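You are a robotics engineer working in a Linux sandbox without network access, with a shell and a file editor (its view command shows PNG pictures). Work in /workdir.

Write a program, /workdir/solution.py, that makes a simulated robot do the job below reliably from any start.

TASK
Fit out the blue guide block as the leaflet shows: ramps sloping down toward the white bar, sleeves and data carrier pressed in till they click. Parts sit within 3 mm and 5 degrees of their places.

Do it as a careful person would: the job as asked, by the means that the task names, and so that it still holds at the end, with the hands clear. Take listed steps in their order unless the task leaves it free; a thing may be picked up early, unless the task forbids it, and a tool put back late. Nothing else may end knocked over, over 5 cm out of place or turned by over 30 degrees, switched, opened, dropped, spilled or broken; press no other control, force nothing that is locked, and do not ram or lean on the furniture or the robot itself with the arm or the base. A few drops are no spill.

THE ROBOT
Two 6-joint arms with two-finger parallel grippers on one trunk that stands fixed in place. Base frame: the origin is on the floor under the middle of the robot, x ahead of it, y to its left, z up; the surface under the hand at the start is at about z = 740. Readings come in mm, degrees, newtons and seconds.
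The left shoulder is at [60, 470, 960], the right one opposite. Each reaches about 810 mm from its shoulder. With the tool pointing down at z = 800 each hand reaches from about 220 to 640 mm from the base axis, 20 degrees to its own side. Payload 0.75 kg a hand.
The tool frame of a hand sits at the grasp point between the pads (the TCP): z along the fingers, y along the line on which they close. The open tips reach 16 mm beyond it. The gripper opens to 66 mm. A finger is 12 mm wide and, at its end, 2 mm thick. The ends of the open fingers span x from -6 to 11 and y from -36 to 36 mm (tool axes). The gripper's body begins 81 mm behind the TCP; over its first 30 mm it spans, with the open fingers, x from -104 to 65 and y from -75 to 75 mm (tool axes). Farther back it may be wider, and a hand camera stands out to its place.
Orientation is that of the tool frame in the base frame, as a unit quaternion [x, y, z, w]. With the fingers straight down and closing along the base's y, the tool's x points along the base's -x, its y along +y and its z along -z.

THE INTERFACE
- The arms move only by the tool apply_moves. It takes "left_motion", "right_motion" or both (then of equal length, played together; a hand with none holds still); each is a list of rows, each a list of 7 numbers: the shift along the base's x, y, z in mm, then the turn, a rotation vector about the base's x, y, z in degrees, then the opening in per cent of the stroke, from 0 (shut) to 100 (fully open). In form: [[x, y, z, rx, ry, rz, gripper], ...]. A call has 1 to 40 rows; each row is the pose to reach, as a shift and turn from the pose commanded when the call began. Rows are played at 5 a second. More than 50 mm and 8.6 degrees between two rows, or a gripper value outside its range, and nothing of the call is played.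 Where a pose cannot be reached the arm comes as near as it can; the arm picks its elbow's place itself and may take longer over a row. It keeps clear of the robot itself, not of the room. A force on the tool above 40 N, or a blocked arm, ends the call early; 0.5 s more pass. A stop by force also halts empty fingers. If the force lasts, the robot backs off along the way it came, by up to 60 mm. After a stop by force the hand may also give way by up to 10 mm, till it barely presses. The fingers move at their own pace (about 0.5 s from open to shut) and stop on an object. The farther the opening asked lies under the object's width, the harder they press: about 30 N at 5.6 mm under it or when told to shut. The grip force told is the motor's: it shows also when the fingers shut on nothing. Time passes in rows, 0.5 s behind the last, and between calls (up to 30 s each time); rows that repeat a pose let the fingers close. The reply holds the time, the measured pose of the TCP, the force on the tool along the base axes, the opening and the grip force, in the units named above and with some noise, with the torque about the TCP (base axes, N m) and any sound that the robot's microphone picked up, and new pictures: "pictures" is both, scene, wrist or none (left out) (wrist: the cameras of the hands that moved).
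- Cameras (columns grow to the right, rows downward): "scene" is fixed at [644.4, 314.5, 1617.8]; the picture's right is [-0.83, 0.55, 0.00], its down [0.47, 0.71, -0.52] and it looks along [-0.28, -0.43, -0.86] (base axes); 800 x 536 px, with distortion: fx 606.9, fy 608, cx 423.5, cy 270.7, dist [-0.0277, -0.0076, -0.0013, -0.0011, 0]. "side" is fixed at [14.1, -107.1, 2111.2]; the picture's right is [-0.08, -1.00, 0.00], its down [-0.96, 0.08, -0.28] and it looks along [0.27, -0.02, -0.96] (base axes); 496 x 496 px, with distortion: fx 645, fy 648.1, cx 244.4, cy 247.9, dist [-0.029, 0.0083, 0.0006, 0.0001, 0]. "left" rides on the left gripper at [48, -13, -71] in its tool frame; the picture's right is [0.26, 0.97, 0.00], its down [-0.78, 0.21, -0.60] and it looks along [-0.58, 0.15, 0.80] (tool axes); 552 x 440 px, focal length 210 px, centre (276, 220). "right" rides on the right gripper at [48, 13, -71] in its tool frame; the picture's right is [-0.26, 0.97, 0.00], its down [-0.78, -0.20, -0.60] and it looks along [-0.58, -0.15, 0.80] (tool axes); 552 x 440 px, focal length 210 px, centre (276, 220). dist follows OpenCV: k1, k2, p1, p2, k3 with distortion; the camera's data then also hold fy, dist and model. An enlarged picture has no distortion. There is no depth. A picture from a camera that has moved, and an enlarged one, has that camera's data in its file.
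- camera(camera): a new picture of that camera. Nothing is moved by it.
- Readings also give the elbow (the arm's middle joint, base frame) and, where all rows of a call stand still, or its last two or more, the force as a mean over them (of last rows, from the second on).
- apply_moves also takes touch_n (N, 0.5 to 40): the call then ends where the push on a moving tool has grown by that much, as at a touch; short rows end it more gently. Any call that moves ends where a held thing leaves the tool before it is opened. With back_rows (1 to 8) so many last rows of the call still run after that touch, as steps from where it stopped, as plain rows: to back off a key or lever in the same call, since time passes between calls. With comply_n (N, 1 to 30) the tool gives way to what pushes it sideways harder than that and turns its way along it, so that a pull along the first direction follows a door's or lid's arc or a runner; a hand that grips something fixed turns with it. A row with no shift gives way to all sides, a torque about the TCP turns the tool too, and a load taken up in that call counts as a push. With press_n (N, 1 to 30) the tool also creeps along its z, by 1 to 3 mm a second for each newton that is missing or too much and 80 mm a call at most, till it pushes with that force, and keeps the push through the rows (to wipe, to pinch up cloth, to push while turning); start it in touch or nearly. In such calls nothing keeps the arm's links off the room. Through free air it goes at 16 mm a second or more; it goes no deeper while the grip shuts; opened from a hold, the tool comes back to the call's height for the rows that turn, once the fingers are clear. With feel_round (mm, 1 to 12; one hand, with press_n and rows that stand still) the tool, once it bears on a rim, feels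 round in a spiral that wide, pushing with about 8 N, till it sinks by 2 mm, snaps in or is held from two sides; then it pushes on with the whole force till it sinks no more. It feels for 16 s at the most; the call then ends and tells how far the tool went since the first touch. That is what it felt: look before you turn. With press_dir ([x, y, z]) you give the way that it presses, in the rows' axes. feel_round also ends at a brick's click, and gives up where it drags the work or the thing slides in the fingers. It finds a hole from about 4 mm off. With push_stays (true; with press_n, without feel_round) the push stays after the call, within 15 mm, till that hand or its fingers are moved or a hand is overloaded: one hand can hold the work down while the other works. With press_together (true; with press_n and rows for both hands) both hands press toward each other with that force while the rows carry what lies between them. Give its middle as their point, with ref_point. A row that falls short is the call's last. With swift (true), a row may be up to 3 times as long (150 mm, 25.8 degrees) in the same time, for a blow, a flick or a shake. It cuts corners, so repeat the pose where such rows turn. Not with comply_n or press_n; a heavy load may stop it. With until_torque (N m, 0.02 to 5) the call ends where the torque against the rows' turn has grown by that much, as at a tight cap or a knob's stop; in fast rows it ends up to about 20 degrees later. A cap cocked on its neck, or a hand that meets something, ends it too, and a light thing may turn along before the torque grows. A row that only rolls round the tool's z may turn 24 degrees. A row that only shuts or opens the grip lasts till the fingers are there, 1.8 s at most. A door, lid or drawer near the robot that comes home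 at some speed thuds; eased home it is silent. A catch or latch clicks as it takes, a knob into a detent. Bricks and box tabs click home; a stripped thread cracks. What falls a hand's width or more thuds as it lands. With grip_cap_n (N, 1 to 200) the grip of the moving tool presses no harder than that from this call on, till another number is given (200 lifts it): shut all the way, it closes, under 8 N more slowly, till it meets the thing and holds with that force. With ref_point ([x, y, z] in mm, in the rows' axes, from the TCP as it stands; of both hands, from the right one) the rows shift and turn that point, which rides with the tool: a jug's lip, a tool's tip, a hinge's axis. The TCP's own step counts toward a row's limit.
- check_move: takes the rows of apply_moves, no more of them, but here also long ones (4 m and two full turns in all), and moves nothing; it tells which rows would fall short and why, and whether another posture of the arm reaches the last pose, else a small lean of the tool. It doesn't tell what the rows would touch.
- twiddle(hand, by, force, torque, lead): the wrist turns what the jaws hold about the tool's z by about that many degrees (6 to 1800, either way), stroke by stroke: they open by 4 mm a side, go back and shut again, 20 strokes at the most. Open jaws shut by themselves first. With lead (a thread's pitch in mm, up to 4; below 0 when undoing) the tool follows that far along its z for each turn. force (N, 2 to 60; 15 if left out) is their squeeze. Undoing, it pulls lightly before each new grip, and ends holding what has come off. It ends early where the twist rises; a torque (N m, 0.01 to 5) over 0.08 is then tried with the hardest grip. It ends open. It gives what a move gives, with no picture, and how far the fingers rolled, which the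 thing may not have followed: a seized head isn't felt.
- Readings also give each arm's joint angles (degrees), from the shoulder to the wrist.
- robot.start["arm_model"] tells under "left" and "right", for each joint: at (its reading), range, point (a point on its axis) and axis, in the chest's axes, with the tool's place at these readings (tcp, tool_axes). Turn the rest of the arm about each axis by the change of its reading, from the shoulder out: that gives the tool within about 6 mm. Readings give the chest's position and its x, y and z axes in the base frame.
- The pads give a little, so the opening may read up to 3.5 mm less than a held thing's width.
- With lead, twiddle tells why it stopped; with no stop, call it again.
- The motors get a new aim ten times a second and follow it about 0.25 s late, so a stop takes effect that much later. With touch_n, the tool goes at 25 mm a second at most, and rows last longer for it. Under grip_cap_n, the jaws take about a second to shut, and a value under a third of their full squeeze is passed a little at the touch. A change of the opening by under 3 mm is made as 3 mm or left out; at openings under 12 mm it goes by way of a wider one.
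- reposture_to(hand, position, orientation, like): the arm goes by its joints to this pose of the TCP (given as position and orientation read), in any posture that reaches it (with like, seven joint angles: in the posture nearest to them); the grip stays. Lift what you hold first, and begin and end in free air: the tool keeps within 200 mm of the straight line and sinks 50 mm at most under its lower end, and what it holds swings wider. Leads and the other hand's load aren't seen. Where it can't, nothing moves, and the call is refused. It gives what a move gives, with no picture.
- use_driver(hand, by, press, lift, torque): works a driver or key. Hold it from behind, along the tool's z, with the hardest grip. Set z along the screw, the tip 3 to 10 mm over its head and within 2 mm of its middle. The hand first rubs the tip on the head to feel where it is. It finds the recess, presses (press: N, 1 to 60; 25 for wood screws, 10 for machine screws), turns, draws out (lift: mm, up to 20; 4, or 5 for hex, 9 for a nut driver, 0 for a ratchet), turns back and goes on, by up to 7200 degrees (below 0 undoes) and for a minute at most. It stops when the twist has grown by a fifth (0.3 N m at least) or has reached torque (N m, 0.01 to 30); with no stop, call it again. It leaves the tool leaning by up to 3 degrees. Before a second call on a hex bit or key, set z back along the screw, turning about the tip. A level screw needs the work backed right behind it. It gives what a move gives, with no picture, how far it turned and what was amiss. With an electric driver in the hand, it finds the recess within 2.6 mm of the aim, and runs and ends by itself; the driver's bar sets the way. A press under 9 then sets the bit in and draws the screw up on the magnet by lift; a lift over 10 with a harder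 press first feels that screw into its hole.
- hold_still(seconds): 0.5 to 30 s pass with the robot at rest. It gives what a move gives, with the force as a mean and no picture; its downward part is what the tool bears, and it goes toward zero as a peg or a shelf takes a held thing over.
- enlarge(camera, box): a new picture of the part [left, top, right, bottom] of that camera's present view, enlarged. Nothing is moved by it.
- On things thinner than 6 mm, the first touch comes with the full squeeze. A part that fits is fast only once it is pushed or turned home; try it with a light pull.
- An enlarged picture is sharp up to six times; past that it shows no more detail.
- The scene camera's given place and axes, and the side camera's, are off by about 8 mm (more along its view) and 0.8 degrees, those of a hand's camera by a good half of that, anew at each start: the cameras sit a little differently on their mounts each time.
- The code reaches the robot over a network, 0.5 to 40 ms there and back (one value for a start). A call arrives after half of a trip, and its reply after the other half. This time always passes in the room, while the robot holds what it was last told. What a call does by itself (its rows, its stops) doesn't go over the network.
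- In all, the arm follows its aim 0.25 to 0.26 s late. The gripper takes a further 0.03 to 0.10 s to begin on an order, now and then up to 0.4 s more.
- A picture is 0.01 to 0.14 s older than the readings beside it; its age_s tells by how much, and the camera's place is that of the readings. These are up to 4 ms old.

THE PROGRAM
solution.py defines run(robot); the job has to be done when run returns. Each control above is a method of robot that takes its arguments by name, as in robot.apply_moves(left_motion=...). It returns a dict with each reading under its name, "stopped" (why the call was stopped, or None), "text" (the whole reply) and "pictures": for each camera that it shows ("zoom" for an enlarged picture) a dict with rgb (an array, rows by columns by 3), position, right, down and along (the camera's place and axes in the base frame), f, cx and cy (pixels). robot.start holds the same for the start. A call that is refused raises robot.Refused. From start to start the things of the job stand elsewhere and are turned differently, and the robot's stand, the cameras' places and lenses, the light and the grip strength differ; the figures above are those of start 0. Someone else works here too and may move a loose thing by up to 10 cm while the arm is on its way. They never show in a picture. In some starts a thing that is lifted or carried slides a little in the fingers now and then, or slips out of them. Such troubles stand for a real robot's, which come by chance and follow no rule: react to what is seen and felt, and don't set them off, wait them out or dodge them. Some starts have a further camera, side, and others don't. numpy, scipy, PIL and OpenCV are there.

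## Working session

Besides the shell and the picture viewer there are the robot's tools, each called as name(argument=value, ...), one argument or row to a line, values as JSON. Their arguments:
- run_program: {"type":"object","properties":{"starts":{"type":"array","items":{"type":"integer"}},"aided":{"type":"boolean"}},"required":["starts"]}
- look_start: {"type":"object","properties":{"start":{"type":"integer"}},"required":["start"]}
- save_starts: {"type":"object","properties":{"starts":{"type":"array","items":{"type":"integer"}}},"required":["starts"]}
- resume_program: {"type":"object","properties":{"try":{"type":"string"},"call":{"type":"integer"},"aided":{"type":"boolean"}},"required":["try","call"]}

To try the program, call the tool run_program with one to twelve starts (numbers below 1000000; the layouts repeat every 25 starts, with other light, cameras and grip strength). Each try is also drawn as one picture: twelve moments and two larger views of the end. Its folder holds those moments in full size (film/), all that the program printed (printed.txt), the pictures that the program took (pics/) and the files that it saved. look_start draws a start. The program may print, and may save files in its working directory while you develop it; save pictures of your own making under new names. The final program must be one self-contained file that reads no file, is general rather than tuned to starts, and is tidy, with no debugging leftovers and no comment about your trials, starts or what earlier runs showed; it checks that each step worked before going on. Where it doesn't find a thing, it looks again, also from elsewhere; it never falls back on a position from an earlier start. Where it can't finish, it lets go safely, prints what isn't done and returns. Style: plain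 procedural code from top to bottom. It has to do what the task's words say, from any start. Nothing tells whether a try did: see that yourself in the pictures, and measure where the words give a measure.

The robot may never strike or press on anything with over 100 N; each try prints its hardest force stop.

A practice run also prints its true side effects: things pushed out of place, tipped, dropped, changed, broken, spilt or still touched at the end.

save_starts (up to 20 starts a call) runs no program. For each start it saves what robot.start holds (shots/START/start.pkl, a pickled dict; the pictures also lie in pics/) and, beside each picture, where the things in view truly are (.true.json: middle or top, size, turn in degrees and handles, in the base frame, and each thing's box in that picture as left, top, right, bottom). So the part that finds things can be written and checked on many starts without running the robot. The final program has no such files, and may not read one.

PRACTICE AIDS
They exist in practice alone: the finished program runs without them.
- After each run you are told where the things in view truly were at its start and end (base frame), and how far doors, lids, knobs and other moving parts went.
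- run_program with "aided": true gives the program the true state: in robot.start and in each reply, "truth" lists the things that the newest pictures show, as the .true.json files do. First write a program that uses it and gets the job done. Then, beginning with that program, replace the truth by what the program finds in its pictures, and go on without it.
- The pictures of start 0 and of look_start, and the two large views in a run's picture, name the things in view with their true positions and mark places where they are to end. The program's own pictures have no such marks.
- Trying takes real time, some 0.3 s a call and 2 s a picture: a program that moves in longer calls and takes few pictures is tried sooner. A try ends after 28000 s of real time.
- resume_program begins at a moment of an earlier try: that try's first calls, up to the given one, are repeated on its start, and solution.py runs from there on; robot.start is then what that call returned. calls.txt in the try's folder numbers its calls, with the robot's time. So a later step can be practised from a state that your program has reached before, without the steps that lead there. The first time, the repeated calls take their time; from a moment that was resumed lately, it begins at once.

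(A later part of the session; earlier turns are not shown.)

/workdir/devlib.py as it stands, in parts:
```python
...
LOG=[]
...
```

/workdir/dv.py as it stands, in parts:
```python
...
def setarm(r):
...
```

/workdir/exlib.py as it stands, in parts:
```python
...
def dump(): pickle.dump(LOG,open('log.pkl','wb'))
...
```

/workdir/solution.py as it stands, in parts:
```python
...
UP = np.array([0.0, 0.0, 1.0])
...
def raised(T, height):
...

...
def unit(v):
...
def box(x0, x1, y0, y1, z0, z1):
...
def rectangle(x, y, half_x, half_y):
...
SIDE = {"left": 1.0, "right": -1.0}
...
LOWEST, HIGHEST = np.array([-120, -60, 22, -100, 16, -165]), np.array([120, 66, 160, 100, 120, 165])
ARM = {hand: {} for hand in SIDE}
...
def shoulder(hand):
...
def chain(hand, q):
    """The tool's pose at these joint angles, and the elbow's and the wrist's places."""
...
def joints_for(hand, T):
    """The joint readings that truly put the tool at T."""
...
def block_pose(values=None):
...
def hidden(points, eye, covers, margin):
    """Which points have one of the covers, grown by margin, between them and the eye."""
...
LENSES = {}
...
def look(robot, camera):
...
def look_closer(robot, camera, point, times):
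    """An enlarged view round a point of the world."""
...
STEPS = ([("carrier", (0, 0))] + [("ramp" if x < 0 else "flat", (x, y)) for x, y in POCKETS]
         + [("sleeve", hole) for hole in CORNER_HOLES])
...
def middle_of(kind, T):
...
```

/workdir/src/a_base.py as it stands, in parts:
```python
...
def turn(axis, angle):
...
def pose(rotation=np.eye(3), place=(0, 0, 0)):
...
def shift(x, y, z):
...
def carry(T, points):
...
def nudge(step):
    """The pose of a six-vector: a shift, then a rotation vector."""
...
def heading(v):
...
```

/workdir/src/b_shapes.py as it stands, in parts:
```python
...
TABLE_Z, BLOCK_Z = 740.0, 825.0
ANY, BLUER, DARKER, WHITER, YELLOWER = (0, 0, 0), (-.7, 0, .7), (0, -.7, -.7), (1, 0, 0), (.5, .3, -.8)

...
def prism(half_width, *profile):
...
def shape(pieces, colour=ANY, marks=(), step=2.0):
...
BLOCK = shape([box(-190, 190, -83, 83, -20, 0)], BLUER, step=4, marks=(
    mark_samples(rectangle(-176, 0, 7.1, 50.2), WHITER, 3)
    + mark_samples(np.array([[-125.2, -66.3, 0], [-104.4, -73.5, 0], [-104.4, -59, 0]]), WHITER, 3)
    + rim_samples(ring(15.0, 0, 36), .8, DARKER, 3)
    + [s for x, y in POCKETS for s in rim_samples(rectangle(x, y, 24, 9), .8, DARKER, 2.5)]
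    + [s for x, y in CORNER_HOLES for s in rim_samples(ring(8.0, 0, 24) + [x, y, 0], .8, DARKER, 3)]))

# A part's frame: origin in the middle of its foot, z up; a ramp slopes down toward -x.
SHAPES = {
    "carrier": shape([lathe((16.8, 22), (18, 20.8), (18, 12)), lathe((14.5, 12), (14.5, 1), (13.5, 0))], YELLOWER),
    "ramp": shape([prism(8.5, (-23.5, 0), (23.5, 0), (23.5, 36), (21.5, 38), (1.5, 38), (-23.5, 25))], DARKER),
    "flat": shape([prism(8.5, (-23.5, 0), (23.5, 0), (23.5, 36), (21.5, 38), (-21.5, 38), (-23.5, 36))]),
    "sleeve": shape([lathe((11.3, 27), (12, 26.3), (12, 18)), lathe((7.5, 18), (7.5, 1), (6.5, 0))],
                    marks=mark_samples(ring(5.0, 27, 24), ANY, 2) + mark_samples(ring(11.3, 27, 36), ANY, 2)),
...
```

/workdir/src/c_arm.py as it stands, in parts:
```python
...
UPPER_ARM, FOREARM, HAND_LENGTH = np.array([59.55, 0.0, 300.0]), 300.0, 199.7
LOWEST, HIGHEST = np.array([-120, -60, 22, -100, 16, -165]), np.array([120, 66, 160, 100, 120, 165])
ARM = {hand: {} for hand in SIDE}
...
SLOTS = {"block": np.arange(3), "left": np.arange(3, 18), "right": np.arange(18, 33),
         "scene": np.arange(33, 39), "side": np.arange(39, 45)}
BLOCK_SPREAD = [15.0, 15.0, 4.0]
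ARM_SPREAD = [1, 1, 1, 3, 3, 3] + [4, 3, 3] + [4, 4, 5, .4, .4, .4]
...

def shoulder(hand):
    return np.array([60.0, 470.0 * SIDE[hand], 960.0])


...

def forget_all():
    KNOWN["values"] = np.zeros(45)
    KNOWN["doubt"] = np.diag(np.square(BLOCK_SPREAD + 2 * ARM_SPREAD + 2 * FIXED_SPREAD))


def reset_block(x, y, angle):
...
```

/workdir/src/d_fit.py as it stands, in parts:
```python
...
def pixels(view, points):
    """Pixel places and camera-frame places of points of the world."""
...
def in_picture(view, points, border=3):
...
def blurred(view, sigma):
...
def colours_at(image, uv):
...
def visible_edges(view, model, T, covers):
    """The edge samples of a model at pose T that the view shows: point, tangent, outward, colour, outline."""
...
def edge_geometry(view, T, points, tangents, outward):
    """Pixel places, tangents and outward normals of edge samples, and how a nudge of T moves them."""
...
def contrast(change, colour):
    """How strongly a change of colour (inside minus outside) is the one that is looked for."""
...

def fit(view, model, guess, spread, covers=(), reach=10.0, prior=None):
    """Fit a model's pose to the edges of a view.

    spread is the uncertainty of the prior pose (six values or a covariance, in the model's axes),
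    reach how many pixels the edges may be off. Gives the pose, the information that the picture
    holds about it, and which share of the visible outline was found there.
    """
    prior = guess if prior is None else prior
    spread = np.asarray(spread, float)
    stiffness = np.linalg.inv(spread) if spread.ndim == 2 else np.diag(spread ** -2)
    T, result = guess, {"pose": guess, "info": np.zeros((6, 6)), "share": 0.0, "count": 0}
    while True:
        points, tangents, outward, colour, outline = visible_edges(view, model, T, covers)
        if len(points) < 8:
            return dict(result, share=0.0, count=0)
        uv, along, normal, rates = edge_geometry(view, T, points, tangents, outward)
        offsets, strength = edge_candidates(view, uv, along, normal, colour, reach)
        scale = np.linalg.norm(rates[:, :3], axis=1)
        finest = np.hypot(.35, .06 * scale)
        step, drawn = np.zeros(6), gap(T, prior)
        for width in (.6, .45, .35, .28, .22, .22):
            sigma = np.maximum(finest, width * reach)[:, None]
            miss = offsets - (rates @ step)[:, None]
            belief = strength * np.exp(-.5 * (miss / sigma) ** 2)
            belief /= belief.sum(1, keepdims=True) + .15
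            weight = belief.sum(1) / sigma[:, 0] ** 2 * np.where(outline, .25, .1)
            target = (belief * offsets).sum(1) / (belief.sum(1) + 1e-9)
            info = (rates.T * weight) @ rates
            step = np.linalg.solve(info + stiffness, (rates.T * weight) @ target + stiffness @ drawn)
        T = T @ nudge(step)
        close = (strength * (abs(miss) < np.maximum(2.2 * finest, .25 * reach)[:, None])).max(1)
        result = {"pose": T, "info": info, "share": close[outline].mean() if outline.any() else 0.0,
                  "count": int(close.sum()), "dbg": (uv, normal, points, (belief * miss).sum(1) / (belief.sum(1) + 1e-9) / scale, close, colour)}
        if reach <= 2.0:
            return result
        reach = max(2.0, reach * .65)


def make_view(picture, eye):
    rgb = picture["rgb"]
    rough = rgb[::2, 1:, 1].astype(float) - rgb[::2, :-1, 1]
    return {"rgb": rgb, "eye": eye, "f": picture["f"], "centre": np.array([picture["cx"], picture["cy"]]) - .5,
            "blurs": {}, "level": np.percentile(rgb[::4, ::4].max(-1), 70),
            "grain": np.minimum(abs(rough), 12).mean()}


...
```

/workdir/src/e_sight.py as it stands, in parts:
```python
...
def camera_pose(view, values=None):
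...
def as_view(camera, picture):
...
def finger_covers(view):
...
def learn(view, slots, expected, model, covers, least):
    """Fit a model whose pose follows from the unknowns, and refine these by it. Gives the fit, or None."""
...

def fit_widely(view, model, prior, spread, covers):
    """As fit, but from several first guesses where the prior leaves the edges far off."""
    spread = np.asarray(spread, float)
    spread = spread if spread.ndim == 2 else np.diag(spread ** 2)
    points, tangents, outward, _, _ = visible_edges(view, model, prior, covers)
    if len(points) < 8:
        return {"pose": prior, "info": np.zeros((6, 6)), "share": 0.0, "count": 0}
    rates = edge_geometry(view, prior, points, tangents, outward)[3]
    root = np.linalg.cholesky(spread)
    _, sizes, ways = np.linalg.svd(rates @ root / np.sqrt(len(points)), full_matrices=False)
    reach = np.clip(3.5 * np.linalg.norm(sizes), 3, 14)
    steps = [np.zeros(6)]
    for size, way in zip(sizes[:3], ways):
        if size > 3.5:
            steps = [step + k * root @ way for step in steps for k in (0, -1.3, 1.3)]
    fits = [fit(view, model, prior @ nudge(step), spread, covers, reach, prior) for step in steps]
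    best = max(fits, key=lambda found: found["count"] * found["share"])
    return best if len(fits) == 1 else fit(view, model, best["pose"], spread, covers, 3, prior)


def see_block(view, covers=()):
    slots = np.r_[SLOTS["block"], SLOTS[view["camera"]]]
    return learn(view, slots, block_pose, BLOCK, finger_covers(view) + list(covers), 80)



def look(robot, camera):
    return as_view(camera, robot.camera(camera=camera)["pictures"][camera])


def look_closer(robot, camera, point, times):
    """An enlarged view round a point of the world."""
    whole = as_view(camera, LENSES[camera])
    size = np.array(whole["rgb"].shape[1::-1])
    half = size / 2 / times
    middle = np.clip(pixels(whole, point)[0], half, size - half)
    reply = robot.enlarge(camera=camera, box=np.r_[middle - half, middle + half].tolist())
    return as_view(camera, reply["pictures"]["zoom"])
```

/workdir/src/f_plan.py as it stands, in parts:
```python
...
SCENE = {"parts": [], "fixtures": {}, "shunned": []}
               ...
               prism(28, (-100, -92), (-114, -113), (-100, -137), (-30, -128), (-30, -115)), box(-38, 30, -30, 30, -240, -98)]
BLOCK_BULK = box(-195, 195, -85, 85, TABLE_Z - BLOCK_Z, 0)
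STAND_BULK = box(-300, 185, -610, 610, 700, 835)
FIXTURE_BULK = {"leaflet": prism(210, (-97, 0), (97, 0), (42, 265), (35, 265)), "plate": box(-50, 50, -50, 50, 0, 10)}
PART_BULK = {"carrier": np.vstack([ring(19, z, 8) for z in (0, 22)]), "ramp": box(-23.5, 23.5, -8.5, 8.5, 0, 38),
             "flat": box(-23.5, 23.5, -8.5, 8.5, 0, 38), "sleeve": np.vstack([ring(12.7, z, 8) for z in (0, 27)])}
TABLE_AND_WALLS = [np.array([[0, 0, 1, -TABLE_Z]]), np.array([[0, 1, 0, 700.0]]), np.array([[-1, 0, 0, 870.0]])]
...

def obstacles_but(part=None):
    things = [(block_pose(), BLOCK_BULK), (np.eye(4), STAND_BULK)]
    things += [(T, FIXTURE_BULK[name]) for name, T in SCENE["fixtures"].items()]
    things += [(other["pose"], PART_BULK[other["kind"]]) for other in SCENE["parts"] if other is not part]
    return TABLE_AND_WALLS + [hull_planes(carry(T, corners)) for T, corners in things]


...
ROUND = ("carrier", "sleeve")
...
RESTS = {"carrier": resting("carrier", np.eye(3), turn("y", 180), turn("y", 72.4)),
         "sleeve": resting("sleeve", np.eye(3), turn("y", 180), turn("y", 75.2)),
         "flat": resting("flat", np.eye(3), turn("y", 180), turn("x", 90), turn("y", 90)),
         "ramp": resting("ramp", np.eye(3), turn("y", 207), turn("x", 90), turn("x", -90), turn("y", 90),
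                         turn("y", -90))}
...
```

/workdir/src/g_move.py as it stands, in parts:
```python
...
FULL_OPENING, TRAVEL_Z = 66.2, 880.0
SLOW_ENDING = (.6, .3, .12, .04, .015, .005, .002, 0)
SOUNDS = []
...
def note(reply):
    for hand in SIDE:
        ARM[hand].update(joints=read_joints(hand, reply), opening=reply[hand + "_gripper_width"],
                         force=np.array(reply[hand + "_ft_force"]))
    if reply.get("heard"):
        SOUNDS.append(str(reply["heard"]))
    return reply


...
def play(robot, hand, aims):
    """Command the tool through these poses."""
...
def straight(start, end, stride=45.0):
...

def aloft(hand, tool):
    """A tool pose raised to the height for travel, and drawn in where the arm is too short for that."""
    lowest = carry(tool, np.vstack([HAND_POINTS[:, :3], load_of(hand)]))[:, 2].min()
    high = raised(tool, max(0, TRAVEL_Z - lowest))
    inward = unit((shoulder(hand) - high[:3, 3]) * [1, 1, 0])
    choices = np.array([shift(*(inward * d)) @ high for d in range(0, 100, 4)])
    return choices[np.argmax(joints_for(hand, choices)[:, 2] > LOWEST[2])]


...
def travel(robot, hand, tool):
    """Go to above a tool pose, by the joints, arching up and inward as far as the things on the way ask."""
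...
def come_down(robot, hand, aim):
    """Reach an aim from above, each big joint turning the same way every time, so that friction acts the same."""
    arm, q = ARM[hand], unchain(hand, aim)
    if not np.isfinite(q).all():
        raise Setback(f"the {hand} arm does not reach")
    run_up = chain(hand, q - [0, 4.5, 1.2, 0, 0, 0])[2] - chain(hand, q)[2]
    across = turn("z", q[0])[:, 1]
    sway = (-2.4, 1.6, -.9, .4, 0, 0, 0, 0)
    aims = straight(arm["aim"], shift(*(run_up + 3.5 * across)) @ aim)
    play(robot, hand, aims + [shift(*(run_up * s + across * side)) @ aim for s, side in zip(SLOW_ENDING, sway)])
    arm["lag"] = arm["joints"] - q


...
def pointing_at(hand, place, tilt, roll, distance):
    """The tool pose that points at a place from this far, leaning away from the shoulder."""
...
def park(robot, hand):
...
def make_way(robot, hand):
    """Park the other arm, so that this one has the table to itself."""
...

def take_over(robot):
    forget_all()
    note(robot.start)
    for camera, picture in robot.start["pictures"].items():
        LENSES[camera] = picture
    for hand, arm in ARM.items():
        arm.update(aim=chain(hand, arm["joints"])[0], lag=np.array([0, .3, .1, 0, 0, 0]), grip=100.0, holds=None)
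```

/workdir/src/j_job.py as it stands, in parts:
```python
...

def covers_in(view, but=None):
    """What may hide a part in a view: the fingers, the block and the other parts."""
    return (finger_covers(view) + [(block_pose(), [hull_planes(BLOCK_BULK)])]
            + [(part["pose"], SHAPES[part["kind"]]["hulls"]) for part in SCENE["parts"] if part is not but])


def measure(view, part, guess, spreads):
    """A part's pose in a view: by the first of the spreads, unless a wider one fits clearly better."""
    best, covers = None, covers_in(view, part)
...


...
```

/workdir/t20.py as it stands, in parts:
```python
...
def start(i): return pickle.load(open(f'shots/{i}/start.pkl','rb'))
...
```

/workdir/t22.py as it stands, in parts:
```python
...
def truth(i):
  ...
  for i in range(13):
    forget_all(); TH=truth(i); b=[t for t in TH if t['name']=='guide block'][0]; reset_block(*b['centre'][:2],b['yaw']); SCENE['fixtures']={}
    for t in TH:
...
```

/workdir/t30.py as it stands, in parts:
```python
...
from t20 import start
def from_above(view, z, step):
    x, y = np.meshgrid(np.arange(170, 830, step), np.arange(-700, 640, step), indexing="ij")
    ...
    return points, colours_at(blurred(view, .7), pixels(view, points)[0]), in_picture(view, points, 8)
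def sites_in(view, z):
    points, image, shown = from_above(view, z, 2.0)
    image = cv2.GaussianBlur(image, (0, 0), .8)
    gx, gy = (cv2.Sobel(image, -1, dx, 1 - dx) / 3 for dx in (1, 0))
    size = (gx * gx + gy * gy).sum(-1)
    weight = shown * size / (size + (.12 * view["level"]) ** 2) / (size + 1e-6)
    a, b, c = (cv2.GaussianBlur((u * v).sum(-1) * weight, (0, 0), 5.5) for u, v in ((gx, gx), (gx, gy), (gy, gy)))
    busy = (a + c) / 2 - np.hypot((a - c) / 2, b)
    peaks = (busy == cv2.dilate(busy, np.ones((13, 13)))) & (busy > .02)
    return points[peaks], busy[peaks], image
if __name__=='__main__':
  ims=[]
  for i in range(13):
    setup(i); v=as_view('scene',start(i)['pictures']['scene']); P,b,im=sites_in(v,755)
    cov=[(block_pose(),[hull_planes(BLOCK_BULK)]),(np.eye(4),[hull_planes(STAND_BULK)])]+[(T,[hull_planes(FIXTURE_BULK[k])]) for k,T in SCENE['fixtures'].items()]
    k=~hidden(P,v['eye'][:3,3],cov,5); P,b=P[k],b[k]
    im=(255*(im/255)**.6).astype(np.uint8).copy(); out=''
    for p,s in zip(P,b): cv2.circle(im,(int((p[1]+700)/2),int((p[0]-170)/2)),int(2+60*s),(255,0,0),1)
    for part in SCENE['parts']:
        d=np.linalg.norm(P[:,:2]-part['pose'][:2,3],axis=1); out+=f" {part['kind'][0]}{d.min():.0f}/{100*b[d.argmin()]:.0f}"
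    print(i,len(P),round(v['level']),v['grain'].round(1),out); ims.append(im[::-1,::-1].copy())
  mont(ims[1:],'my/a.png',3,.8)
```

View /workdir/my/a.png

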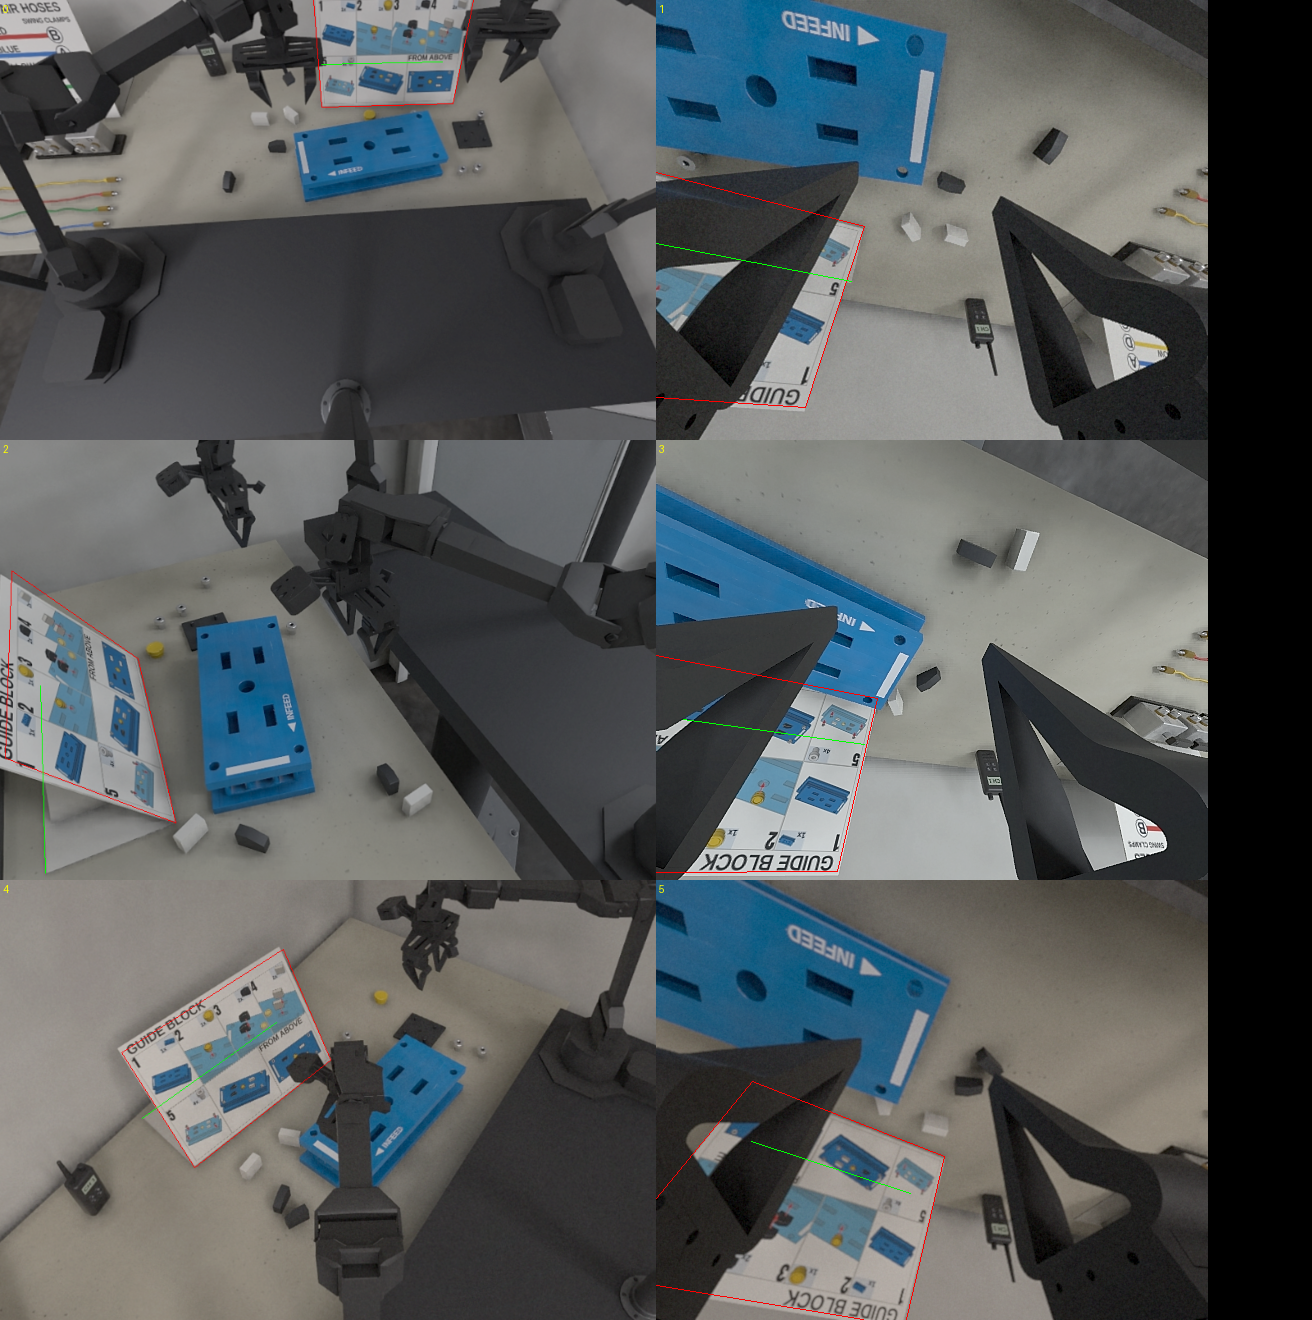

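```bash
cd /workdir && export OMP_NUM_THREADS=1 && python - <<'E'
s=open('src/b_shapes.py').read()
s=s.replace('''ANY, BLUER, DARKER, WHITER, YELLOWER = (0, 0, 0), (-.7, 0, .7), (0, -.7, -.7), (1, 0, 0), (.5, .3, -.8)''',
'''ANY, BRIGHTER, DARKER = (0, 0, 0), (.6, .6, .6), (0, -.7, -.7)
BLUER, WHITER, YELLOWER = (-.7, 0, .7), (1, 0, 0), (.5, .3, -.8)''')
s=s.replace('''
# A part's frame''','''
LEAFLET = shape([prism(210, (-97, 0), (-95, 0), (44, 265), (42, 265))], BRIGHTER, step=10)

# A part's frame''')
open('src/b_shapes.py','w').write(s)
s=open('src/c_arm.py').read()
s=s.replace('np.array([-120, -60, 22, -100, 16, -165]), np.array([120, 66, 160, 100, 120, 165])','np.array([-120, -60, 17, -100, 14, -168]), np.array([120, 70, 160, 100, 120, 168])')
s=s[:s.index('def forget_all')]+'''def forget(name, values=0.0):
    """Go back to the first doubt about some of the unknowns."""
    slots = SLOTS[name]
    KNOWN["values"][slots] = values
    KNOWN["doubt"][slots], KNOWN["doubt"][:, slots] = 0, 0
    KNOWN["doubt"][slots, slots] = np.square(FIRST_DOUBT[slots])

'''
a=s.index('BLOCK_SPREAD ='); b=s.index('def shoulder')
s=s[:a]+'''FIRST_DOUBT = np.array([15, 15, 4] + 2 * [1, 1, 1, 3, 3, 3, 4, 3, 3, 4, 4, 5, .4, .4, .4] + 2 * [7, 7, 12, .8, .8, .8])
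KNOWN = {"values": np.zeros(45), "doubt": np.diag(FIRST_DOUBT ** 2)}


'''+s[b:]
open('src/c_arm.py','w').write(s)
s=open('src/d_fit.py').read()
s=s.replace('''def make_view(''','''def fit_widely(view, model, prior, spread, covers):
    """As fit, but from several first guesses where the prior leaves the edges far off."""
    spread = np.asarray(spread, float)
    spread = spread if spread.ndim == 2 else np.diag(spread ** 2)
    points, tangents, outward, _, _ = visible_edges(view, model, prior, covers)
    if len(points) < 8:
        return no_fit(prior)
    rates = edge_geometry(view, prior, points, tangents, outward)[3]
    root = np.linalg.cholesky(spread)
    _, sizes, ways = np.linalg.svd(rates @ root / np.sqrt(len(points)), full_matrices=False)
    reach = np.clip(3.5 * np.linalg.norm(sizes), 3, 14)
    steps = [np.zeros(6)]
    for size, way in zip(sizes[:3], ways):
        if size > 3.5:
            steps = [step + k * root @ way for step in steps for k in (0, -1.3, 1.3)]
    best = best_of(fit(view, model, prior @ nudge(step), spread, covers, reach, prior) for step in steps)
    return best if len(steps) == 1 else fit(view, model, best["pose"], spread, covers, 3, prior)


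def sweep(view, model, guess, covers, span, step):
    """Slide a guess sideways by up to span mm to where it meets most edges: the score, the pose, a step in pixels."""
    edges = visible_edges(view, model, guess, covers)
    if len(edges[0]) < 12:
        return 0.0, guess, 0.0
    points, tangents, outward, colour, _ = (v[::len(v) // 70 + 1] for v in edges)
    _, _, normal, rates = edge_geometry(view, guess, points, tangents, outward)
    stride = step * np.median(np.linalg.norm(rates[:, :3], axis=1))
    slides = np.stack(np.meshgrid(*2 * [np.arange(-span, span + 1e-6, step)], 0), -1).reshape(-1, 3)
    uv = pixels(view, carry(guess, points) + slides[:, None])[0]
    image, across = blurred(view, .35 * stride), max(1, .5 * stride) * normal
    response = contrast(colours_at(image, uv - across) - colours_at(image, uv + across), colour) ** 2
    scores = (response / (response + (.1 * view["level"]) ** 2)).sum(1) / (len(points) + 8)
    return scores.max(), shift(*slides[scores.argmax()]) @ guess, stride


def search(view, model, guesses, covers, span, step, spread, tries=3):
    """The best fit of a model that is known to stand somewhere near one of the guesses."""
    swept = sorted((sweep(view, model, guess, covers, span, step) for guess in guesses), key=lambda s: -s[0])
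    return best_of(fit(view, model, T, level_spread(T, *spread), covers, max(3, 1.2 * stride))
                   for _, T, stride in swept[:tries])


def level_spread(T, sideways, upward, tilt, spin):
    """The covariance, in its own axes, of the pose of a thing that stands on something level."""
    axes = np.kron(np.eye(2), T[:3, :3])
    return axes.T @ np.diag(np.square([sideways, sideways, upward, tilt, tilt, spin])) @ axes


def make_view(''')
s=s.replace('''def fit(view''','''def no_fit(T):
    return {"pose": T, "info": np.zeros((6, 6)), "share": 0.0, "count": 0}


def worth(found):
    return found["count"] * found["share"] ** 2


def best_of(fits):
    return max(fits, key=worth, default=no_fit(np.eye(4)))


def fit(view''')
s=s.replace('''    T, result = guess, {"pose": guess, "info": np.zeros((6, 6)), "share": 0.0, "count": 0}
''','''    T = guess
''').replace('return dict(result, share=0.0, count=0)','return no_fit(T)')
a=s.index('        close = (strength'); b=s.index('        reach = max(2.0')
s=s[:a]+'''        if reach <= 2.0:
            close = (strength * (abs(miss) < 2.2 * finest[:, None])).max(1)
            result = {"pose": T, "info": info, "share": close @ outline / (outline.sum() + 1), "count": close.sum()}
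            result["dbg"] = (uv, normal, points, (belief * miss).sum(1) / (belief.sum(1) + 1e-9) / scale, close, colour) #DEV
            return result
'''+s[b:]
open('src/d_fit.py','w').write(s)
s=open('src/e_sight.py').read()
a=s.index('def fit_widely'); b=s.index('def see_block'); s=s[:a]+s[b:]
s=s.replace('''def see_block(view, covers=()):
    slots = np.r_[SLOTS["block"], SLOTS[view["camera"]]]
    return learn(view, slots, block_pose, BLOCK, finger_covers(view) + list(covers), 80)

''','''def see_block(view, covers=(), least=80):
    slots = np.r_[SLOTS["block"], SLOTS[view["camera"]]]
    return learn(view, slots, block_pose, BLOCK, finger_covers(view) + list(covers), least)
''')
open('src/e_sight.py','w').write(s)
for f in('t22.py','t23.py'):
    s=open(f).read().replace("forget_all(); ","[forget(n) for n in SLOTS]; ").replace("reset_block(*b['centre'][:2],b['yaw'])","forget('block',[*b['centre'][:2],b['yaw']])"); open(f,'w').write(s)
E
cat > src/h_find.py <<'E'

# ---------------------------------------------------------------- finding things

PLATE_HEIGHT = 8.0


def from_above(view, z, step):
    """The view laid out on the plane at height z: its points, their colours, and which of them it shows."""
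    x, y = np.meshgrid(np.arange(180, 830, step), np.arange(-690, 590, step), indexing="ij")
    points = np.stack([x, y, np.full(x.shape, z)], -1)
    return points, colours_at(blurred(view, .7), pixels(view, points)[0]), in_picture(view, points, 6)


def find_block(view):
    """Look for the block anywhere in a view: a broad blue patch with the block's edges and a white bar at one end."""
    points, image, shown = from_above(view, BLOCK_Z, 5.0)
    blue = cv2.GaussianBlur(1.0 * (shown & (image[..., 2] > 1.6 * image[..., 0] + 8)), (0, 0), 13)
    middle = points.reshape(-1, 3)[blue.argmax()]
    guesses = [pose(turn("z", angle), middle) for angle in range(0, 180, 4)]
    T = search(view, BLOCK, guesses, part_covers(view), 70, 7, (8, 6, 1, 3), 5)["pose"]
    bars = carry(T, [[[x, y, 0] for y in range(-40, 41, 10)] for x in (-176, 176)])
    white = np.median(colours_at(blurred(view, .7), pixels(view, bars)[0])[..., 0], axis=1)
    if white.max() < 2 * white.min() + 10 or not in_picture(view, bars[white.argmax()]).all():
        return False
    before = {name: value.copy() for name, value in KNOWN.items()}
    forget("block", [*T[:2, 3], heading(T[:, 0]) + 180 * white.argmax()])
    if see_block(view, part_covers(view), 250):
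        return True
    KNOWN.update(before)
    return False


def find_leaflet(views):
    """The leaflet's board stands beyond the block and faces the robot."""
    guesses = [pose(turn("z", angle), (x, y, TABLE_Z)) for angle in range(-21, 22, 3)
               for x in range(650, 850, 60) for y in range(-330, 200, 60)]
    fits = []
    for view in views:
        view["eye"] = camera_pose(view)
        fits.append(search(view, LEAFLET, guesses, covers_in(view), 30, 7.5, (8, 4, .7, 3), 5))
        print("   leaflet", view["camera"], fits[-1]["pose"][:3, 3], round(heading(fits[-1]["pose"][:, 0])), round(fits[-1]["share"], 2), round(fits[-1]["count"])) #DEV
    return best_of(fits)
E
python - <<'E'
s=open('/workdir/src/j_job.py').read()
a=s.index('def covers_in'); b=s.index('def measure(')
s=s[:a]+s[b:]
open('/workdir/src/j_job.py','w').write(s)
s=open('/workdir/src/h_find.py').read()
s=s.replace('''def from_above''','''def part_covers(view, but=None):
    return finger_covers(view) + [(part["pose"], SHAPES[part["kind"]]["hulls"])
                                  for part in SCENE["parts"] if part is not but]


def covers_in(view, but=None):
    """What may hide a part in a view: the fingers, the other parts, the block and the furniture."""
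    return part_covers(view, but) + [(np.eye(4), obstacles_but(*SCENE["parts"])[len(TABLE_AND_WALLS):])]


def from_above''')
open('/workdir/src/h_find.py','w').write(s)
s=open('/workdir/src/f_plan.py').read()
s=s.replace('def obstacles_but(part=None):','def obstacles_but(*parts):').replace('''    things += [(other["pose"], PART_BULK[other["kind"]]) for other in SCENE["parts"] if other is not part]''','''    things += [(other["pose"], PART_BULK[other["kind"]]) for other in SCENE["parts"]
               if not any(other is part for part in parts)]''')
open('/workdir/src/f_plan.py','w').write(s)
E
cat > t32.py <<'E'
from t23 import *
from t20 import start
for i in range(13):
    TH=truth(i); b=[t for t in TH if t['name']=='guide block'][0]; s=start(i); setarm(s); SCENE['parts']=[]; SCENE['fixtures']={}; out=f'{i} '
    for c,p in s['pictures'].items():
        [forget(n) for n in SLOTS]; t0=time.time(); ok=find_block(as_view(c,p)); v=KNOWN['values']
        out+=f" | {c} "+(f"{v[0]-b['centre'][0]:.0f} {v[1]-b['centre'][1]:.0f} {(v[2]-b['yaw']+180)%360-180:.1f}" if ok else '-')
    print(out,round(time.time()-t0,1),[(t['centre'],t['yaw']+90) for t in TH if t['name']=='leaflet'])
    [forget(n) for n in SLOTS]; forget('block',[*b['centre'][:2],b['yaw']]); V=[as_view(c,p) for c,p in s['pictures'].items()]; [see_block(v) for v in V]; t0=time.time(); find_leaflet(V)
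print(time.time()-t0)
E
python t32.py
```

```text
0  | scene 4 4 0.8 | right 18 -8 -2.4 | left 5 -1 -0.3 | side - 0.3 []
   leaflet scene [ 742.74 -201.46  743.04] -6 0.98 162
   leaflet right [ 740.88 -201.96  744.64] -6 0.95 137
   leaflet left [ 751.44 -201.19  736.81] -5 0.95 39
   leaflet side [ 741.84 -201.73  744.68] -6 0.94 162
1  | scene 6 -9 -0.3 | right - | left -3 0 0.6 | side -2 2 -0.3 0.8 []
   leaflet scene [ 701.   -110.07  743.06] -15 0.98 164
   leaflet right [ 700.11 -114.7   745.55] -15 0.98 113
   leaflet left [ 700.07 -111.76  740.43] -15 0.96 80
   leaflet side [ 697.85 -106.83  742.65] -15 0.97 179
2  | scene - | right - | left -58 18 1.0 | side -7 4 -0.6 0.7 []
   leaflet scene [776.26 -56.71 744.38] 6 0.98 207
   leaflet right [779.37 -57.68 743.82] 6 0.94 100
   leaflet left [780.44 -58.14 742.32] 5 0.98 108
   leaflet side [777.93 -58.45 741.9 ] 6 0.98 154
3  | scene -17 -8 -0.6 | right 3 -6 176.5 | left -14 -13 -4.0 | side - 0.2 []
   leaflet scene [ 753.38 -157.6   735.11] 7 0.62 117
   leaflet right [ 754.94 -156.61  744.02] 6 0.97 140
   leaflet left [ 757.87 -156.02  742.46] 7 0.93 104
   leaflet side [ 762.98 -145.21  735.15] 7 0.97 211
4  | scene -11 4 0.4 | right - | left -12 -1 -3.1 | side 3 6 0.5 0.5 [([692.0, -195.0, 873.0], -2.0)]
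   leaflet scene [ 692.7  -190.19  740.73] -2 0.85 80
   leaflet right [ 690.37 -192.23  745.2 ] -2 0.97 108
   leaflet left [ 688.29 -191.16  743.26] -3 0.95 79
   leaflet side [ 690.24 -189.29  742.06] -2 0.96 188
5  | scene 9 7 0.7 | right 2 5 2.5 | left -25 -9 -4.6 | side 6 -3 -0.2 0.5 []
   leaflet scene [764.32 -26.06 744.48] -11 0.97 211
   leaflet right [767.95 -33.18 745.22] -12 0.96 102
   leaflet left [782.52 -80.87 739.21] -14 0.97 47
   leaflet side [767.72 -31.75 745.42] -11 0.98 139
6  | scene 5 6 0.7 | right - | left - | side 5 -12 0.7 0.6 [([771.0, -148.0, 873.0], -1.0)]
   leaflet scene [ 845.12 -234.83  742.69] -5 0.59 59
   leaflet right [ 778.93 -146.62  741.17] 0 0.96 89
   leaflet left [ 793.92 -145.58  739.87] 0 0.97 64
   leaflet side [ 772.35 -149.84  750.67] 0 0.93 205
7  | scene -9 -2 -0.1 | right - | left - | side - 0.3 []
   leaflet scene [782.31 -12.95 743.66] 5 0.95 140
   leaflet right [783.   -15.68 742.54] 6 0.96 85
   leaflet left [807.28  -9.06 739.65] 5 0.89 84
   leaflet side [781.27 -16.32 745.06] 5 0.99 172
8  | scene -4 5 -0.4 | right 16 0 -4.4 | left - | side 5 20 -0.8 0.7 []
   leaflet scene [769.47  -6.87 738.77] -7 0.92 100
   leaflet right [770.01  -7.77 745.83] -7 0.97 113
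   leaflet left [769.17  -5.1  743.75] -7 0.95 132
   leaflet side [767.1   -2.28 749.34] -6 0.99 167
9  | scene - | right -4 3 2.2 | left -5 0 -0.2 | side -6 12 -0.6 0.7 []
   leaflet scene [775.32 -28.65 752.88] -3 0.93 185
   leaflet right [757.62 -15.91 745.35] -2 0.98 89
   leaflet left [759.02 -15.21 741.77] -2 0.97 63
   leaflet side [758.13 -17.32 740.47] -2 0.99 167
10  | scene 6 8 -0.0 | right 5 -4 0.6 | left 13 7 4.6 | side -3 -14 -0.1 0.7 []
   leaflet scene [ 715.78 -182.75  744.58] 11 0.78 164
   leaflet right [ 719.49 -185.14  744.24] 10 0.96 108
   leaflet left [ 724.97 -182.24  739.02] 12 0.95 104
   leaflet side [ 719.37 -186.27  739.66] 10 0.98 115
11  | scene 0 -0 -0.1 | right - | left 4 -6 -0.2 | side 8 2 -0.3 0.7 [([720.0, -101.0, 873.0], 1.0)]
   leaflet scene [719.25 112.15 736.98] 1 0.56 50
   leaflet right [ 726.62 -104.23  743.44] 2 0.98 77
   leaflet left [ 727.61 -103.25  743.35] 1 0.96 91
   leaflet side [ 725.82 -104.34  745.76] 2 0.96 180
12  | scene -6 1 0.1 | right - | left 0 -3 -2.5 | side 0 7 0.4 0.5 [([729.0, -40.0, 873.0], -10.0)]
   leaflet scene [731.3  -38.72 743.73] -10 0.94 201
   leaflet right [736.62 -43.16 742.96] -11 0.97 86
   leaflet left [732.69 -40.46 743.44] -10 0.97 79
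   leaflet side [733.85 -40.29 742.88] -10 0.99 146
3.165407180786133
```

```bash
cd /workdir && export OMP_NUM_THREADS=1 && python - <<'E'
s=open('src/h_find.py').read()
s=s.replace('''    if white.max() < 2 * white.min() + 10 or not in_picture(view, bars[white.argmax()]).all():''',
'''    if white.max() < max(2 * white.min(), .8 * view["level"]) or not in_picture(view, bars[white.argmax()]).all():''')
s+='''

def sites_in(view, z):
    """Places on the plane at height z where edges of several directions meet, as they do round a part."""
    points, image, shown = from_above(view, z + 15, 2.0)
    across, along = (cv2.Sobel(cv2.GaussianBlur(image, (0, 0), .8), -1, k, 1 - k) / 3 for k in (1, 0))
    weight = shown / ((across ** 2 + along ** 2).sum(-1) + (.12 * view["level"]) ** 2)
    a, b, c = (cv2.GaussianBlur((u * v).sum(-1) * weight, (0, 0), 5.5)
               for u, v in ((across, across), (across, along), (along, along)))
    busy = (a + c) / 2 - np.hypot((a - c) / 2, b)
    peaks = (busy == cv2.dilate(busy, np.ones((13, 13)))) & (busy > .07)
    sites = points[peaks][np.argsort(-busy[peaks])]
    return sites[~hidden(sites, view["eye"][:3, 3], covers_in(view), 0)] - 15 * UP


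def shade_of(view, kind, T):
    """How bright a part at T is in a view, against the picture as a whole."""
    inner = middle_of(kind, T) + .6 * (carry(T, PART_BULK[kind]) - middle_of(kind, T))
    return np.median(colours_at(blurred(view, 2), pixels(view, inner)[0]).max(-1)) / view["level"]


def identify(view, site, kinds, span):
    """The kind and the fit of the part that explains a site best. Standing parts are tried before fallen ones."""
    covers, found = covers_in(view), []
    for which in (slice(0, 1), slice(1, None)):
        for kind in kinds:
            guesses = [pose(turn("z", angle), site) @ rest for rest in RESTS[kind][which]
                       for angle in range(0, 1 if kind in ROUND and abs(rest[2, 2]) > .99 else 360, 15)]
            best = search(view, SHAPES[kind], guesses, covers, span, 3, (3, 3, .5, 6))
            best["shade"] = shade_of(view, kind, best["pose"]) #DEV
            found.append((kind, best))
        kind, best = max(found, key=lambda pair: worth(pair[1]))
        if best["share"] > .8:
            break
    best["all"] = found #DEV
    return kind, best


def missing_kinds():
    kinds = [kind for kind, _ in STEPS]
    for part in SCENE["parts"]:
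        kinds.remove(part["kind"])
    return sorted(set(kinds))


def scan(robot, view):
    """Look closely at each unexplained site of a view, and add the missing parts that are found there."""
    closer = None
    sites = list(sites_in(view, TABLE_Z))
    while sites and missing_kinds():
        near = [site for site in sites if closer and in_picture(closer, site + 15 * UP, 70)]
        site = (near or sites)[0]
        sites = [other for other in sites if other is not site]
        if not near:
            closer = look_closer(robot, view["camera"], site, 3)
        kind, found = identify(closer, site, missing_kinds(), 30)
        print("   site", view["camera"], site, kind, found["pose"][:3, 3], round(found["pose"][2, 2], 1), round(found["share"], 2), round(found["count"]), round(found["shade"], 2)) #DEV
        if found["share"] > .7 and found["count"] > 25:
            SCENE["parts"].append({"kind": kind, "pose": found["pose"], "held": None, "seat": None})
            sites = [other for other in sites if not hidden(other[None] + 15 * UP, view["eye"][:3, 3], part_covers(view)[-1:], 6)[0]]


OVERLOOKS = ((190, 25, 0), (150, 15, 70), (110, 35, -60), (110, 15, -140), (130, 40, 20), (100, 15, 0))
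SURVEY_SPOTS = (((470, 130), 25, 150), ((280, 130), 0, -60), ((480, 400), 20, -150), ((560, 280), 30, 150),
                ((300, 330), 0, 60), ((420, 560), 10, 100))


def overlook(robot, hand, distance, tilt, roll):
    """Look down on the block with a hand, and learn from it. Gives the view if it shows the block."""
    tool = pointing_at(hand, block_pose()[:3, 3] + [-20, 60 * SIDE[hand], 0], tilt, roll * SIDE[hand], distance)
    travel(robot, hand, nearest_reached(hand, tool))
    view = look(robot, hand)
    return view if see_block(view, part_covers(view)) or find_block(view) else None


def survey_views(robot):
    """Views of the table, one after the other: by the fixed cameras, then by the hands from several places."""
    for hand in SIDE:
        park(robot, hand)
    for camera in LENSES:
        if camera not in SIDE:
            view = look_closer(robot, camera, block_pose()[:3, 3], 2)
            see_block(view, part_covers(view))
            yield look(robot, camera)
    for (x, y), tilt, roll in SURVEY_SPOTS:
        for hand, side in SIDE.items():
            make_way(robot, hand)
            travel(robot, hand, nearest_reached(hand, pointing_at(hand, np.array([x, y * side, 960]), tilt, roll * side, 0)))
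            yield look(robot, hand)
'''
open('src/h_find.py','w').write(s)
s=open('src/g_move.py').read()
s=s.replace('''    high = raised(tool, max(0, TRAVEL_Z - lowest))
    inward = unit((shoulder(hand) - high[:3, 3]) * [1, 1, 0])
    choices = np.array([shift(*(inward * d)) @ high for d in range(0, 100, 4)])
    return choices[np.argmax(joints_for(hand, choices)[:, 2] > LOWEST[2])]
''','''    return nearest_reached(hand, raised(tool, max(0, TRAVEL_Z - lowest)))
''').replace('''def aloft(''','''def nearest_reached(hand, tool):
    """A tool pose, drawn in toward the shoulder where the arm is too short for it."""
    inward = unit((shoulder(hand) - tool[:3, 3]) * [1, 1, 0])
    choices = np.array([shift(*(inward * d)) @ tool for d in range(0, 200, 4)])
    return choices[np.argmax(joints_for(hand, choices)[:, 2] > LOWEST[2] + 4)]


def aloft(''').replace('"""A tool pose raised to the height for travel, and drawn in where the arm is too short for that."""','"""A tool pose raised to the height for travel."""')
s=s.replace('''    run_up = chain(hand, q - [0, 4.5, 1.2, 0, 0, 0])[2] - chain(hand, q)[2]
    across = turn("z", q[0])[:, 1]
    sway = (-2.4, 1.6, -.9, .4, 0, 0, 0, 0)
    aims = straight(arm["aim"], shift(*(run_up + 3.5 * across)) @ aim)
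    play(robot, hand, aims + [shift(*(run_up * s + across * side)) @ aim for s, side in zip(SLOW_ENDING, sway)])
''','''    run_up = chain(hand, q - [1.2, 4.5, 2.5, 0, 0, 0])[2] - chain(hand, q)[2]
    play(robot, hand, straight(arm["aim"], shift(*run_up) @ aim) + [shift(*(run_up * s)) @ aim for s in SLOW_ENDING])
''').replace('SLOW_ENDING = (.6,','SLOW_ENDING = (1, .6,')
s=s[:s.index('def take_over')]+'''def take_bearings(robot, hand):
    """Command the pose at which a hand stands in free air, so that the aim is known for certain."""
    arm = ARM[hand]
    arm["aim"] = chain(hand, arm["joints"] - arm["lag"])[0]
    try:
        note(robot.reposture_to(hand=hand, position=arm["aim"][:3, 3].tolist(), like=arm["readings"],
                                orientation=Rotation.from_matrix(arm["aim"][:3, :3]).as_quat().tolist()))
    except robot.Refused as refusal:
        print(refusal)


def take_over(robot):
    note(robot.start)
    LENSES.update(robot.start["pictures"])
    for hand, arm in ARM.items():
        arm.update(lag=np.array([-.15, .5, 0, 0, .3, 0]), grip=100.0, holds=None)
        take_bearings(robot, hand)
'''
s=s.replace('''opening=reply[hand + "_gripper_width"],
                         force=np.array(reply[hand + "_ft_force"]))''','''readings=list(reply[hand + "_joint angles"]),
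                         opening=reply[hand + "_gripper_width"], force=np.array(reply[hand + "_ft_force"]))''')
open('src/g_move.py','w').write(s)
s=open('src/f_plan.py').read()
s=s.replace('BLOCK_BULK = box(-195, 195, -85, 85, TABLE_Z - BLOCK_Z, 0)','BLOCK_BULK = np.vstack([rectangle(0, 0, 190, 83), rectangle(0, 0, 196, 86) + (TABLE_Z - BLOCK_Z) * UP])')
s=s.replace('''(42, 265), (35, 265)), "plate": box(-50, 50, -50, 50, 0, 10)}''','''(46, 267), (40, 267))}''')
open('src/f_plan.py','w').write(s)
E
cat > exp4.py <<'E'
def main(robot):
    take_over(robot); V=[as_view(c,p) for c,p in LENSES.items()]
    for h in SIDE: park(robot,h)
    for c in LENSES:
        if c not in SIDE:
            V.append(look(robot,c))
            if find_block(V[-1]): break
    print('block',c,KNOWN['values'][:3])
    for h in SIDE:
        make_way(robot,h); print(h,[bool(overlook(robot,h,*o)) for o in OVERLOOKS],KNOWN['values'][:3])
    for v in V: see_block(v)
    SCENE['fixtures']['leaflet']=find_leaflet(V)['pose']
    for v in survey_views(robot):
        SCENE['parts']=[]; S=sites_in(v,740); n=0
        while len(S) and n<5:
            c=look_closer(robot,v['camera'],S[0],3); n+=1; S=S[1:][~in_picture(c,S[1:]+15*UP,70)]
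        print(v['camera'],len(sites_in(v,740)),n,len(S),end='; ')
        if len(LOG)>125: break
    pickle.dump(SCENE,open('scene.pkl','wb'))
E
sed -i 's/        print("   leaflet".*#DEV/        pass #DEV/' src/h_find.py; cat src/[a-y]_*.py devlib.py exp4.py > solution.py
```

```text
(no output)
```

run_program(
  starts=[1,6,11],
)

```text
start 1: the program ran to its end; ended at 147 s after 131 calls; force stops 0; side effects: none; picture: runs/013_start1/film.png
truly, at the start (base frame, mm): guide block middle [369.0, -116.0, 782.0], turned -86.0 degrees; ramp shoe middle [626.0, 171.0, 759.0], turned 44.0 degrees; ramp shoe middle [449.0, 175.0, 759.0], turned -83.0 degrees; flat shoe middle [457.0, 306.0, 759.0], turned -73.0 degrees; flat shoe middle [382.0, 134.0, 759.0], turned 30.0 degrees; bolt sleeve middle [438.0, -446.0, 761.0], turned 64.0 degrees; bolt sleeve middle [335.0, -380.0, 753.0], turned -176.0 degrees; bolt sleeve middle [604.0, -515.0, 753.0], turned -11.0 degrees; bolt sleeve middle [527.0, -300.0, 753.0], turned -144.0 degrees; data carrier middle [543.0, -528.0, 751.0], turned -3.0 degrees
truly, at the end (base frame, mm): guide block middle [369.0, -116.0, 782.0], turned -86.0 degrees; ramp shoe middle [626.0, 171.0, 759.0], turned 44.0 degrees; ramp shoe middle [449.0, 175.0, 759.0], turned -83.0 degrees; flat shoe middle [457.0, 306.0, 759.0], turned -73.0 degrees; flat shoe middle [382.0, 134.0, 759.0], turned 30.0 degrees; bolt sleeve middle [438.0, -446.0, 761.0], turned 64.0 degrees; bolt sleeve middle [335.0, -380.0, 753.0], turned -176.0 degrees; bolt sleeve middle [604.0, -515.0, 753.0], turned -11.0 degrees; bolt sleeve middle [527.0, -300.0, 753.0], turned -144.0 degrees; data carrier middle [543.0, -528.0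, 751.0], turned -3.0 degrees; blue hose plug middle [235.0, 605.0, 747.0], turned 90.0 degrees
block scene [ 375.1  -125.11  273.75]
left [True, True, True, True, True, True] [ 363.39 -120.14  273.56]
right [True, True, True, True, True, True] [ 363.34 -116.52  273.52]
scene 24 5 1; side 22 5 4; left 16 5 3; right 14 5 1; left 21 5 4; right 7 4 0; left 12 5 0; right 12 5 1; left 19 5 5; right 13 5 7; left 14 5 0; calls 132 pics 81 cpu 11 clock 147.0

start 6: the program ran to its end; ended at 148 s after 132 calls; force stops 0; side effects: none; picture: runs/013_start6/film.png
truly, at the start (base frame, mm): guide block middle [495.0, -99.0, 782.0], turned -102.0 degrees; ramp shoe middle [332.0, 146.0, 759.0], turned 88.0 degrees; ramp shoe middle [574.0, 152.0, 759.0], turned -44.0 degrees; flat shoe middle [658.0, 101.0, 759.0], turned -151.0 degrees; flat shoe middle [309.0, 206.0, 759.0], turned 10.0 degrees; bolt sleeve middle [468.0, -553.0, 753.0], turned -51.0 degrees; bolt sleeve middle [548.0, -465.0, 753.0], turned 19.0 degrees; bolt sleeve middle [336.0, -293.0, 753.0], turned 11.0 degrees; bolt sleeve middle [603.0, -441.0, 753.0], turned -27.0 degrees; data carrier middle [630.0, -356.0, 751.0], turned -32.0 degrees; leaflet middle [771.0, -148.0, 873.0], turned -91.0 degrees
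truly, at the end (base frame, mm): guide block middle [495.0, -99.0, 782.0], turned -102.0 degrees; ramp shoe middle [332.0, 146.0, 759.0], turned 88.0 degrees; ramp shoe middle [574.0, 152.0, 759.0], turned -44.0 degrees; flat shoe middle [658.0, 101.0, 759.0], turned -151.0 degrees; flat shoe middle [309.0, 206.0, 759.0], turned 10.0 degrees; bolt sleeve middle [468.0, -553.0, 753.0], turned -51.0 degrees; bolt sleeve middle [548.0, -465.0, 753.0], turned 19.0 degrees; bolt sleeve middle [336.0, -293.0, 753.0], turned 11.0 degrees; bolt sleeve middle [603.0, -441.0, 753.0], turned -27.0 degrees; data carrier middle [630.0, -356.0, 751.0], turned -32.0 degrees; blue hose plug middle [285.0, 655.0, 747.0], turned 90.0 degrees; green hose plug middle [330.0, 655.0, 747.0], turned 90.0 degrees
block scene [500.04 -92.92 258.73]
left [True, True, True, True, True, True] [494.98 -94.5  258.69]
right [True, True, True, True, True, True] [495.11 -95.25 258.72]
scene 30 5 3; side 33 5 6; left 24 5 10; right 11 5 1; left 18 5 4; right 11 5 3; left 9 5 1; right 18 5 4; left 29 5 6; right 21 5 6; left 13 5 0; calls 133 pics 82 cpu 12 clock 147.8

start 11: the program ran to its end; ended at 148 s after 132 calls; force stops 0; side effects: none; picture: runs/013_start11/film.png
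truly, at the start (base frame, mm): guide block middle [410.0, -120.0, 782.0], turned -90.0 degrees; ramp shoe middle [395.0, 118.0, 759.0], turned -85.0 degrees; ramp shoe middle [418.0, 185.0, 759.0], turned -58.0 degrees; flat shoe middle [547.0, 35.0, 759.0], turned 41.0 degrees; flat shoe middle [307.0, 127.0, 759.0], turned -162.0 degrees; bolt sleeve middle [536.0, -327.0, 753.0], turned 91.0 degrees; bolt sleeve middle [285.0, -278.0, 753.0], turned -23.0 degrees; bolt sleeve middle [230.0, -74.0, 753.0], turned -65.0 degrees; bolt sleeve middle [512.0, -560.0, 753.0], turned 109.0 degrees; data carrier middle [534.0, -382.0, 751.0], turned -158.0 degrees; leaflet middle [720.0, -101.0, 873.0], turned -89.0 degrees
truly, at the end (base frame, mm): guide block middle [410.0, -120.0, 782.0], turned -90.0 degrees; ramp shoe middle [395.0, 118.0, 759.0], turned -85.0 degrees; ramp shoe middle [418.0, 185.0, 759.0], turned -58.0 degrees; flat shoe middle [547.0, 35.0, 759.0], turned 41.0 degrees; flat shoe middle [307.0, 127.0, 759.0], turned -162.0 degrees; bolt sleeve middle [536.0, -327.0, 753.0], turned 91.0 degrees; bolt sleeve middle [285.0, -278.0, 753.0], turned -23.0 degrees; bolt sleeve middle [230.0, -74.0, 753.0], turned -65.0 degrees; bolt sleeve middle [512.0, -560.0, 753.0], turned 109.0 degrees; data carrier middle [534.0, -382.0, 751.0], turned -158.0 degrees
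block scene [ 410.4  -120.29  269.84]
left [True, True, True, True, True, True] [ 414.41 -126.76  269.93]
right [True, True, True, True, True, True] [ 416.11 -124.17  270.02]
scene 28 5 4; side 45 5 9; left 19 5 3; right 23 5 5; left 17 5 4; right 10 5 5; left 11 5 1; right 16 5 2; left 17 5 1; right 12 5 3; left 20 5 1; calls 133 pics 82 cpu 12 clock 148.2
```

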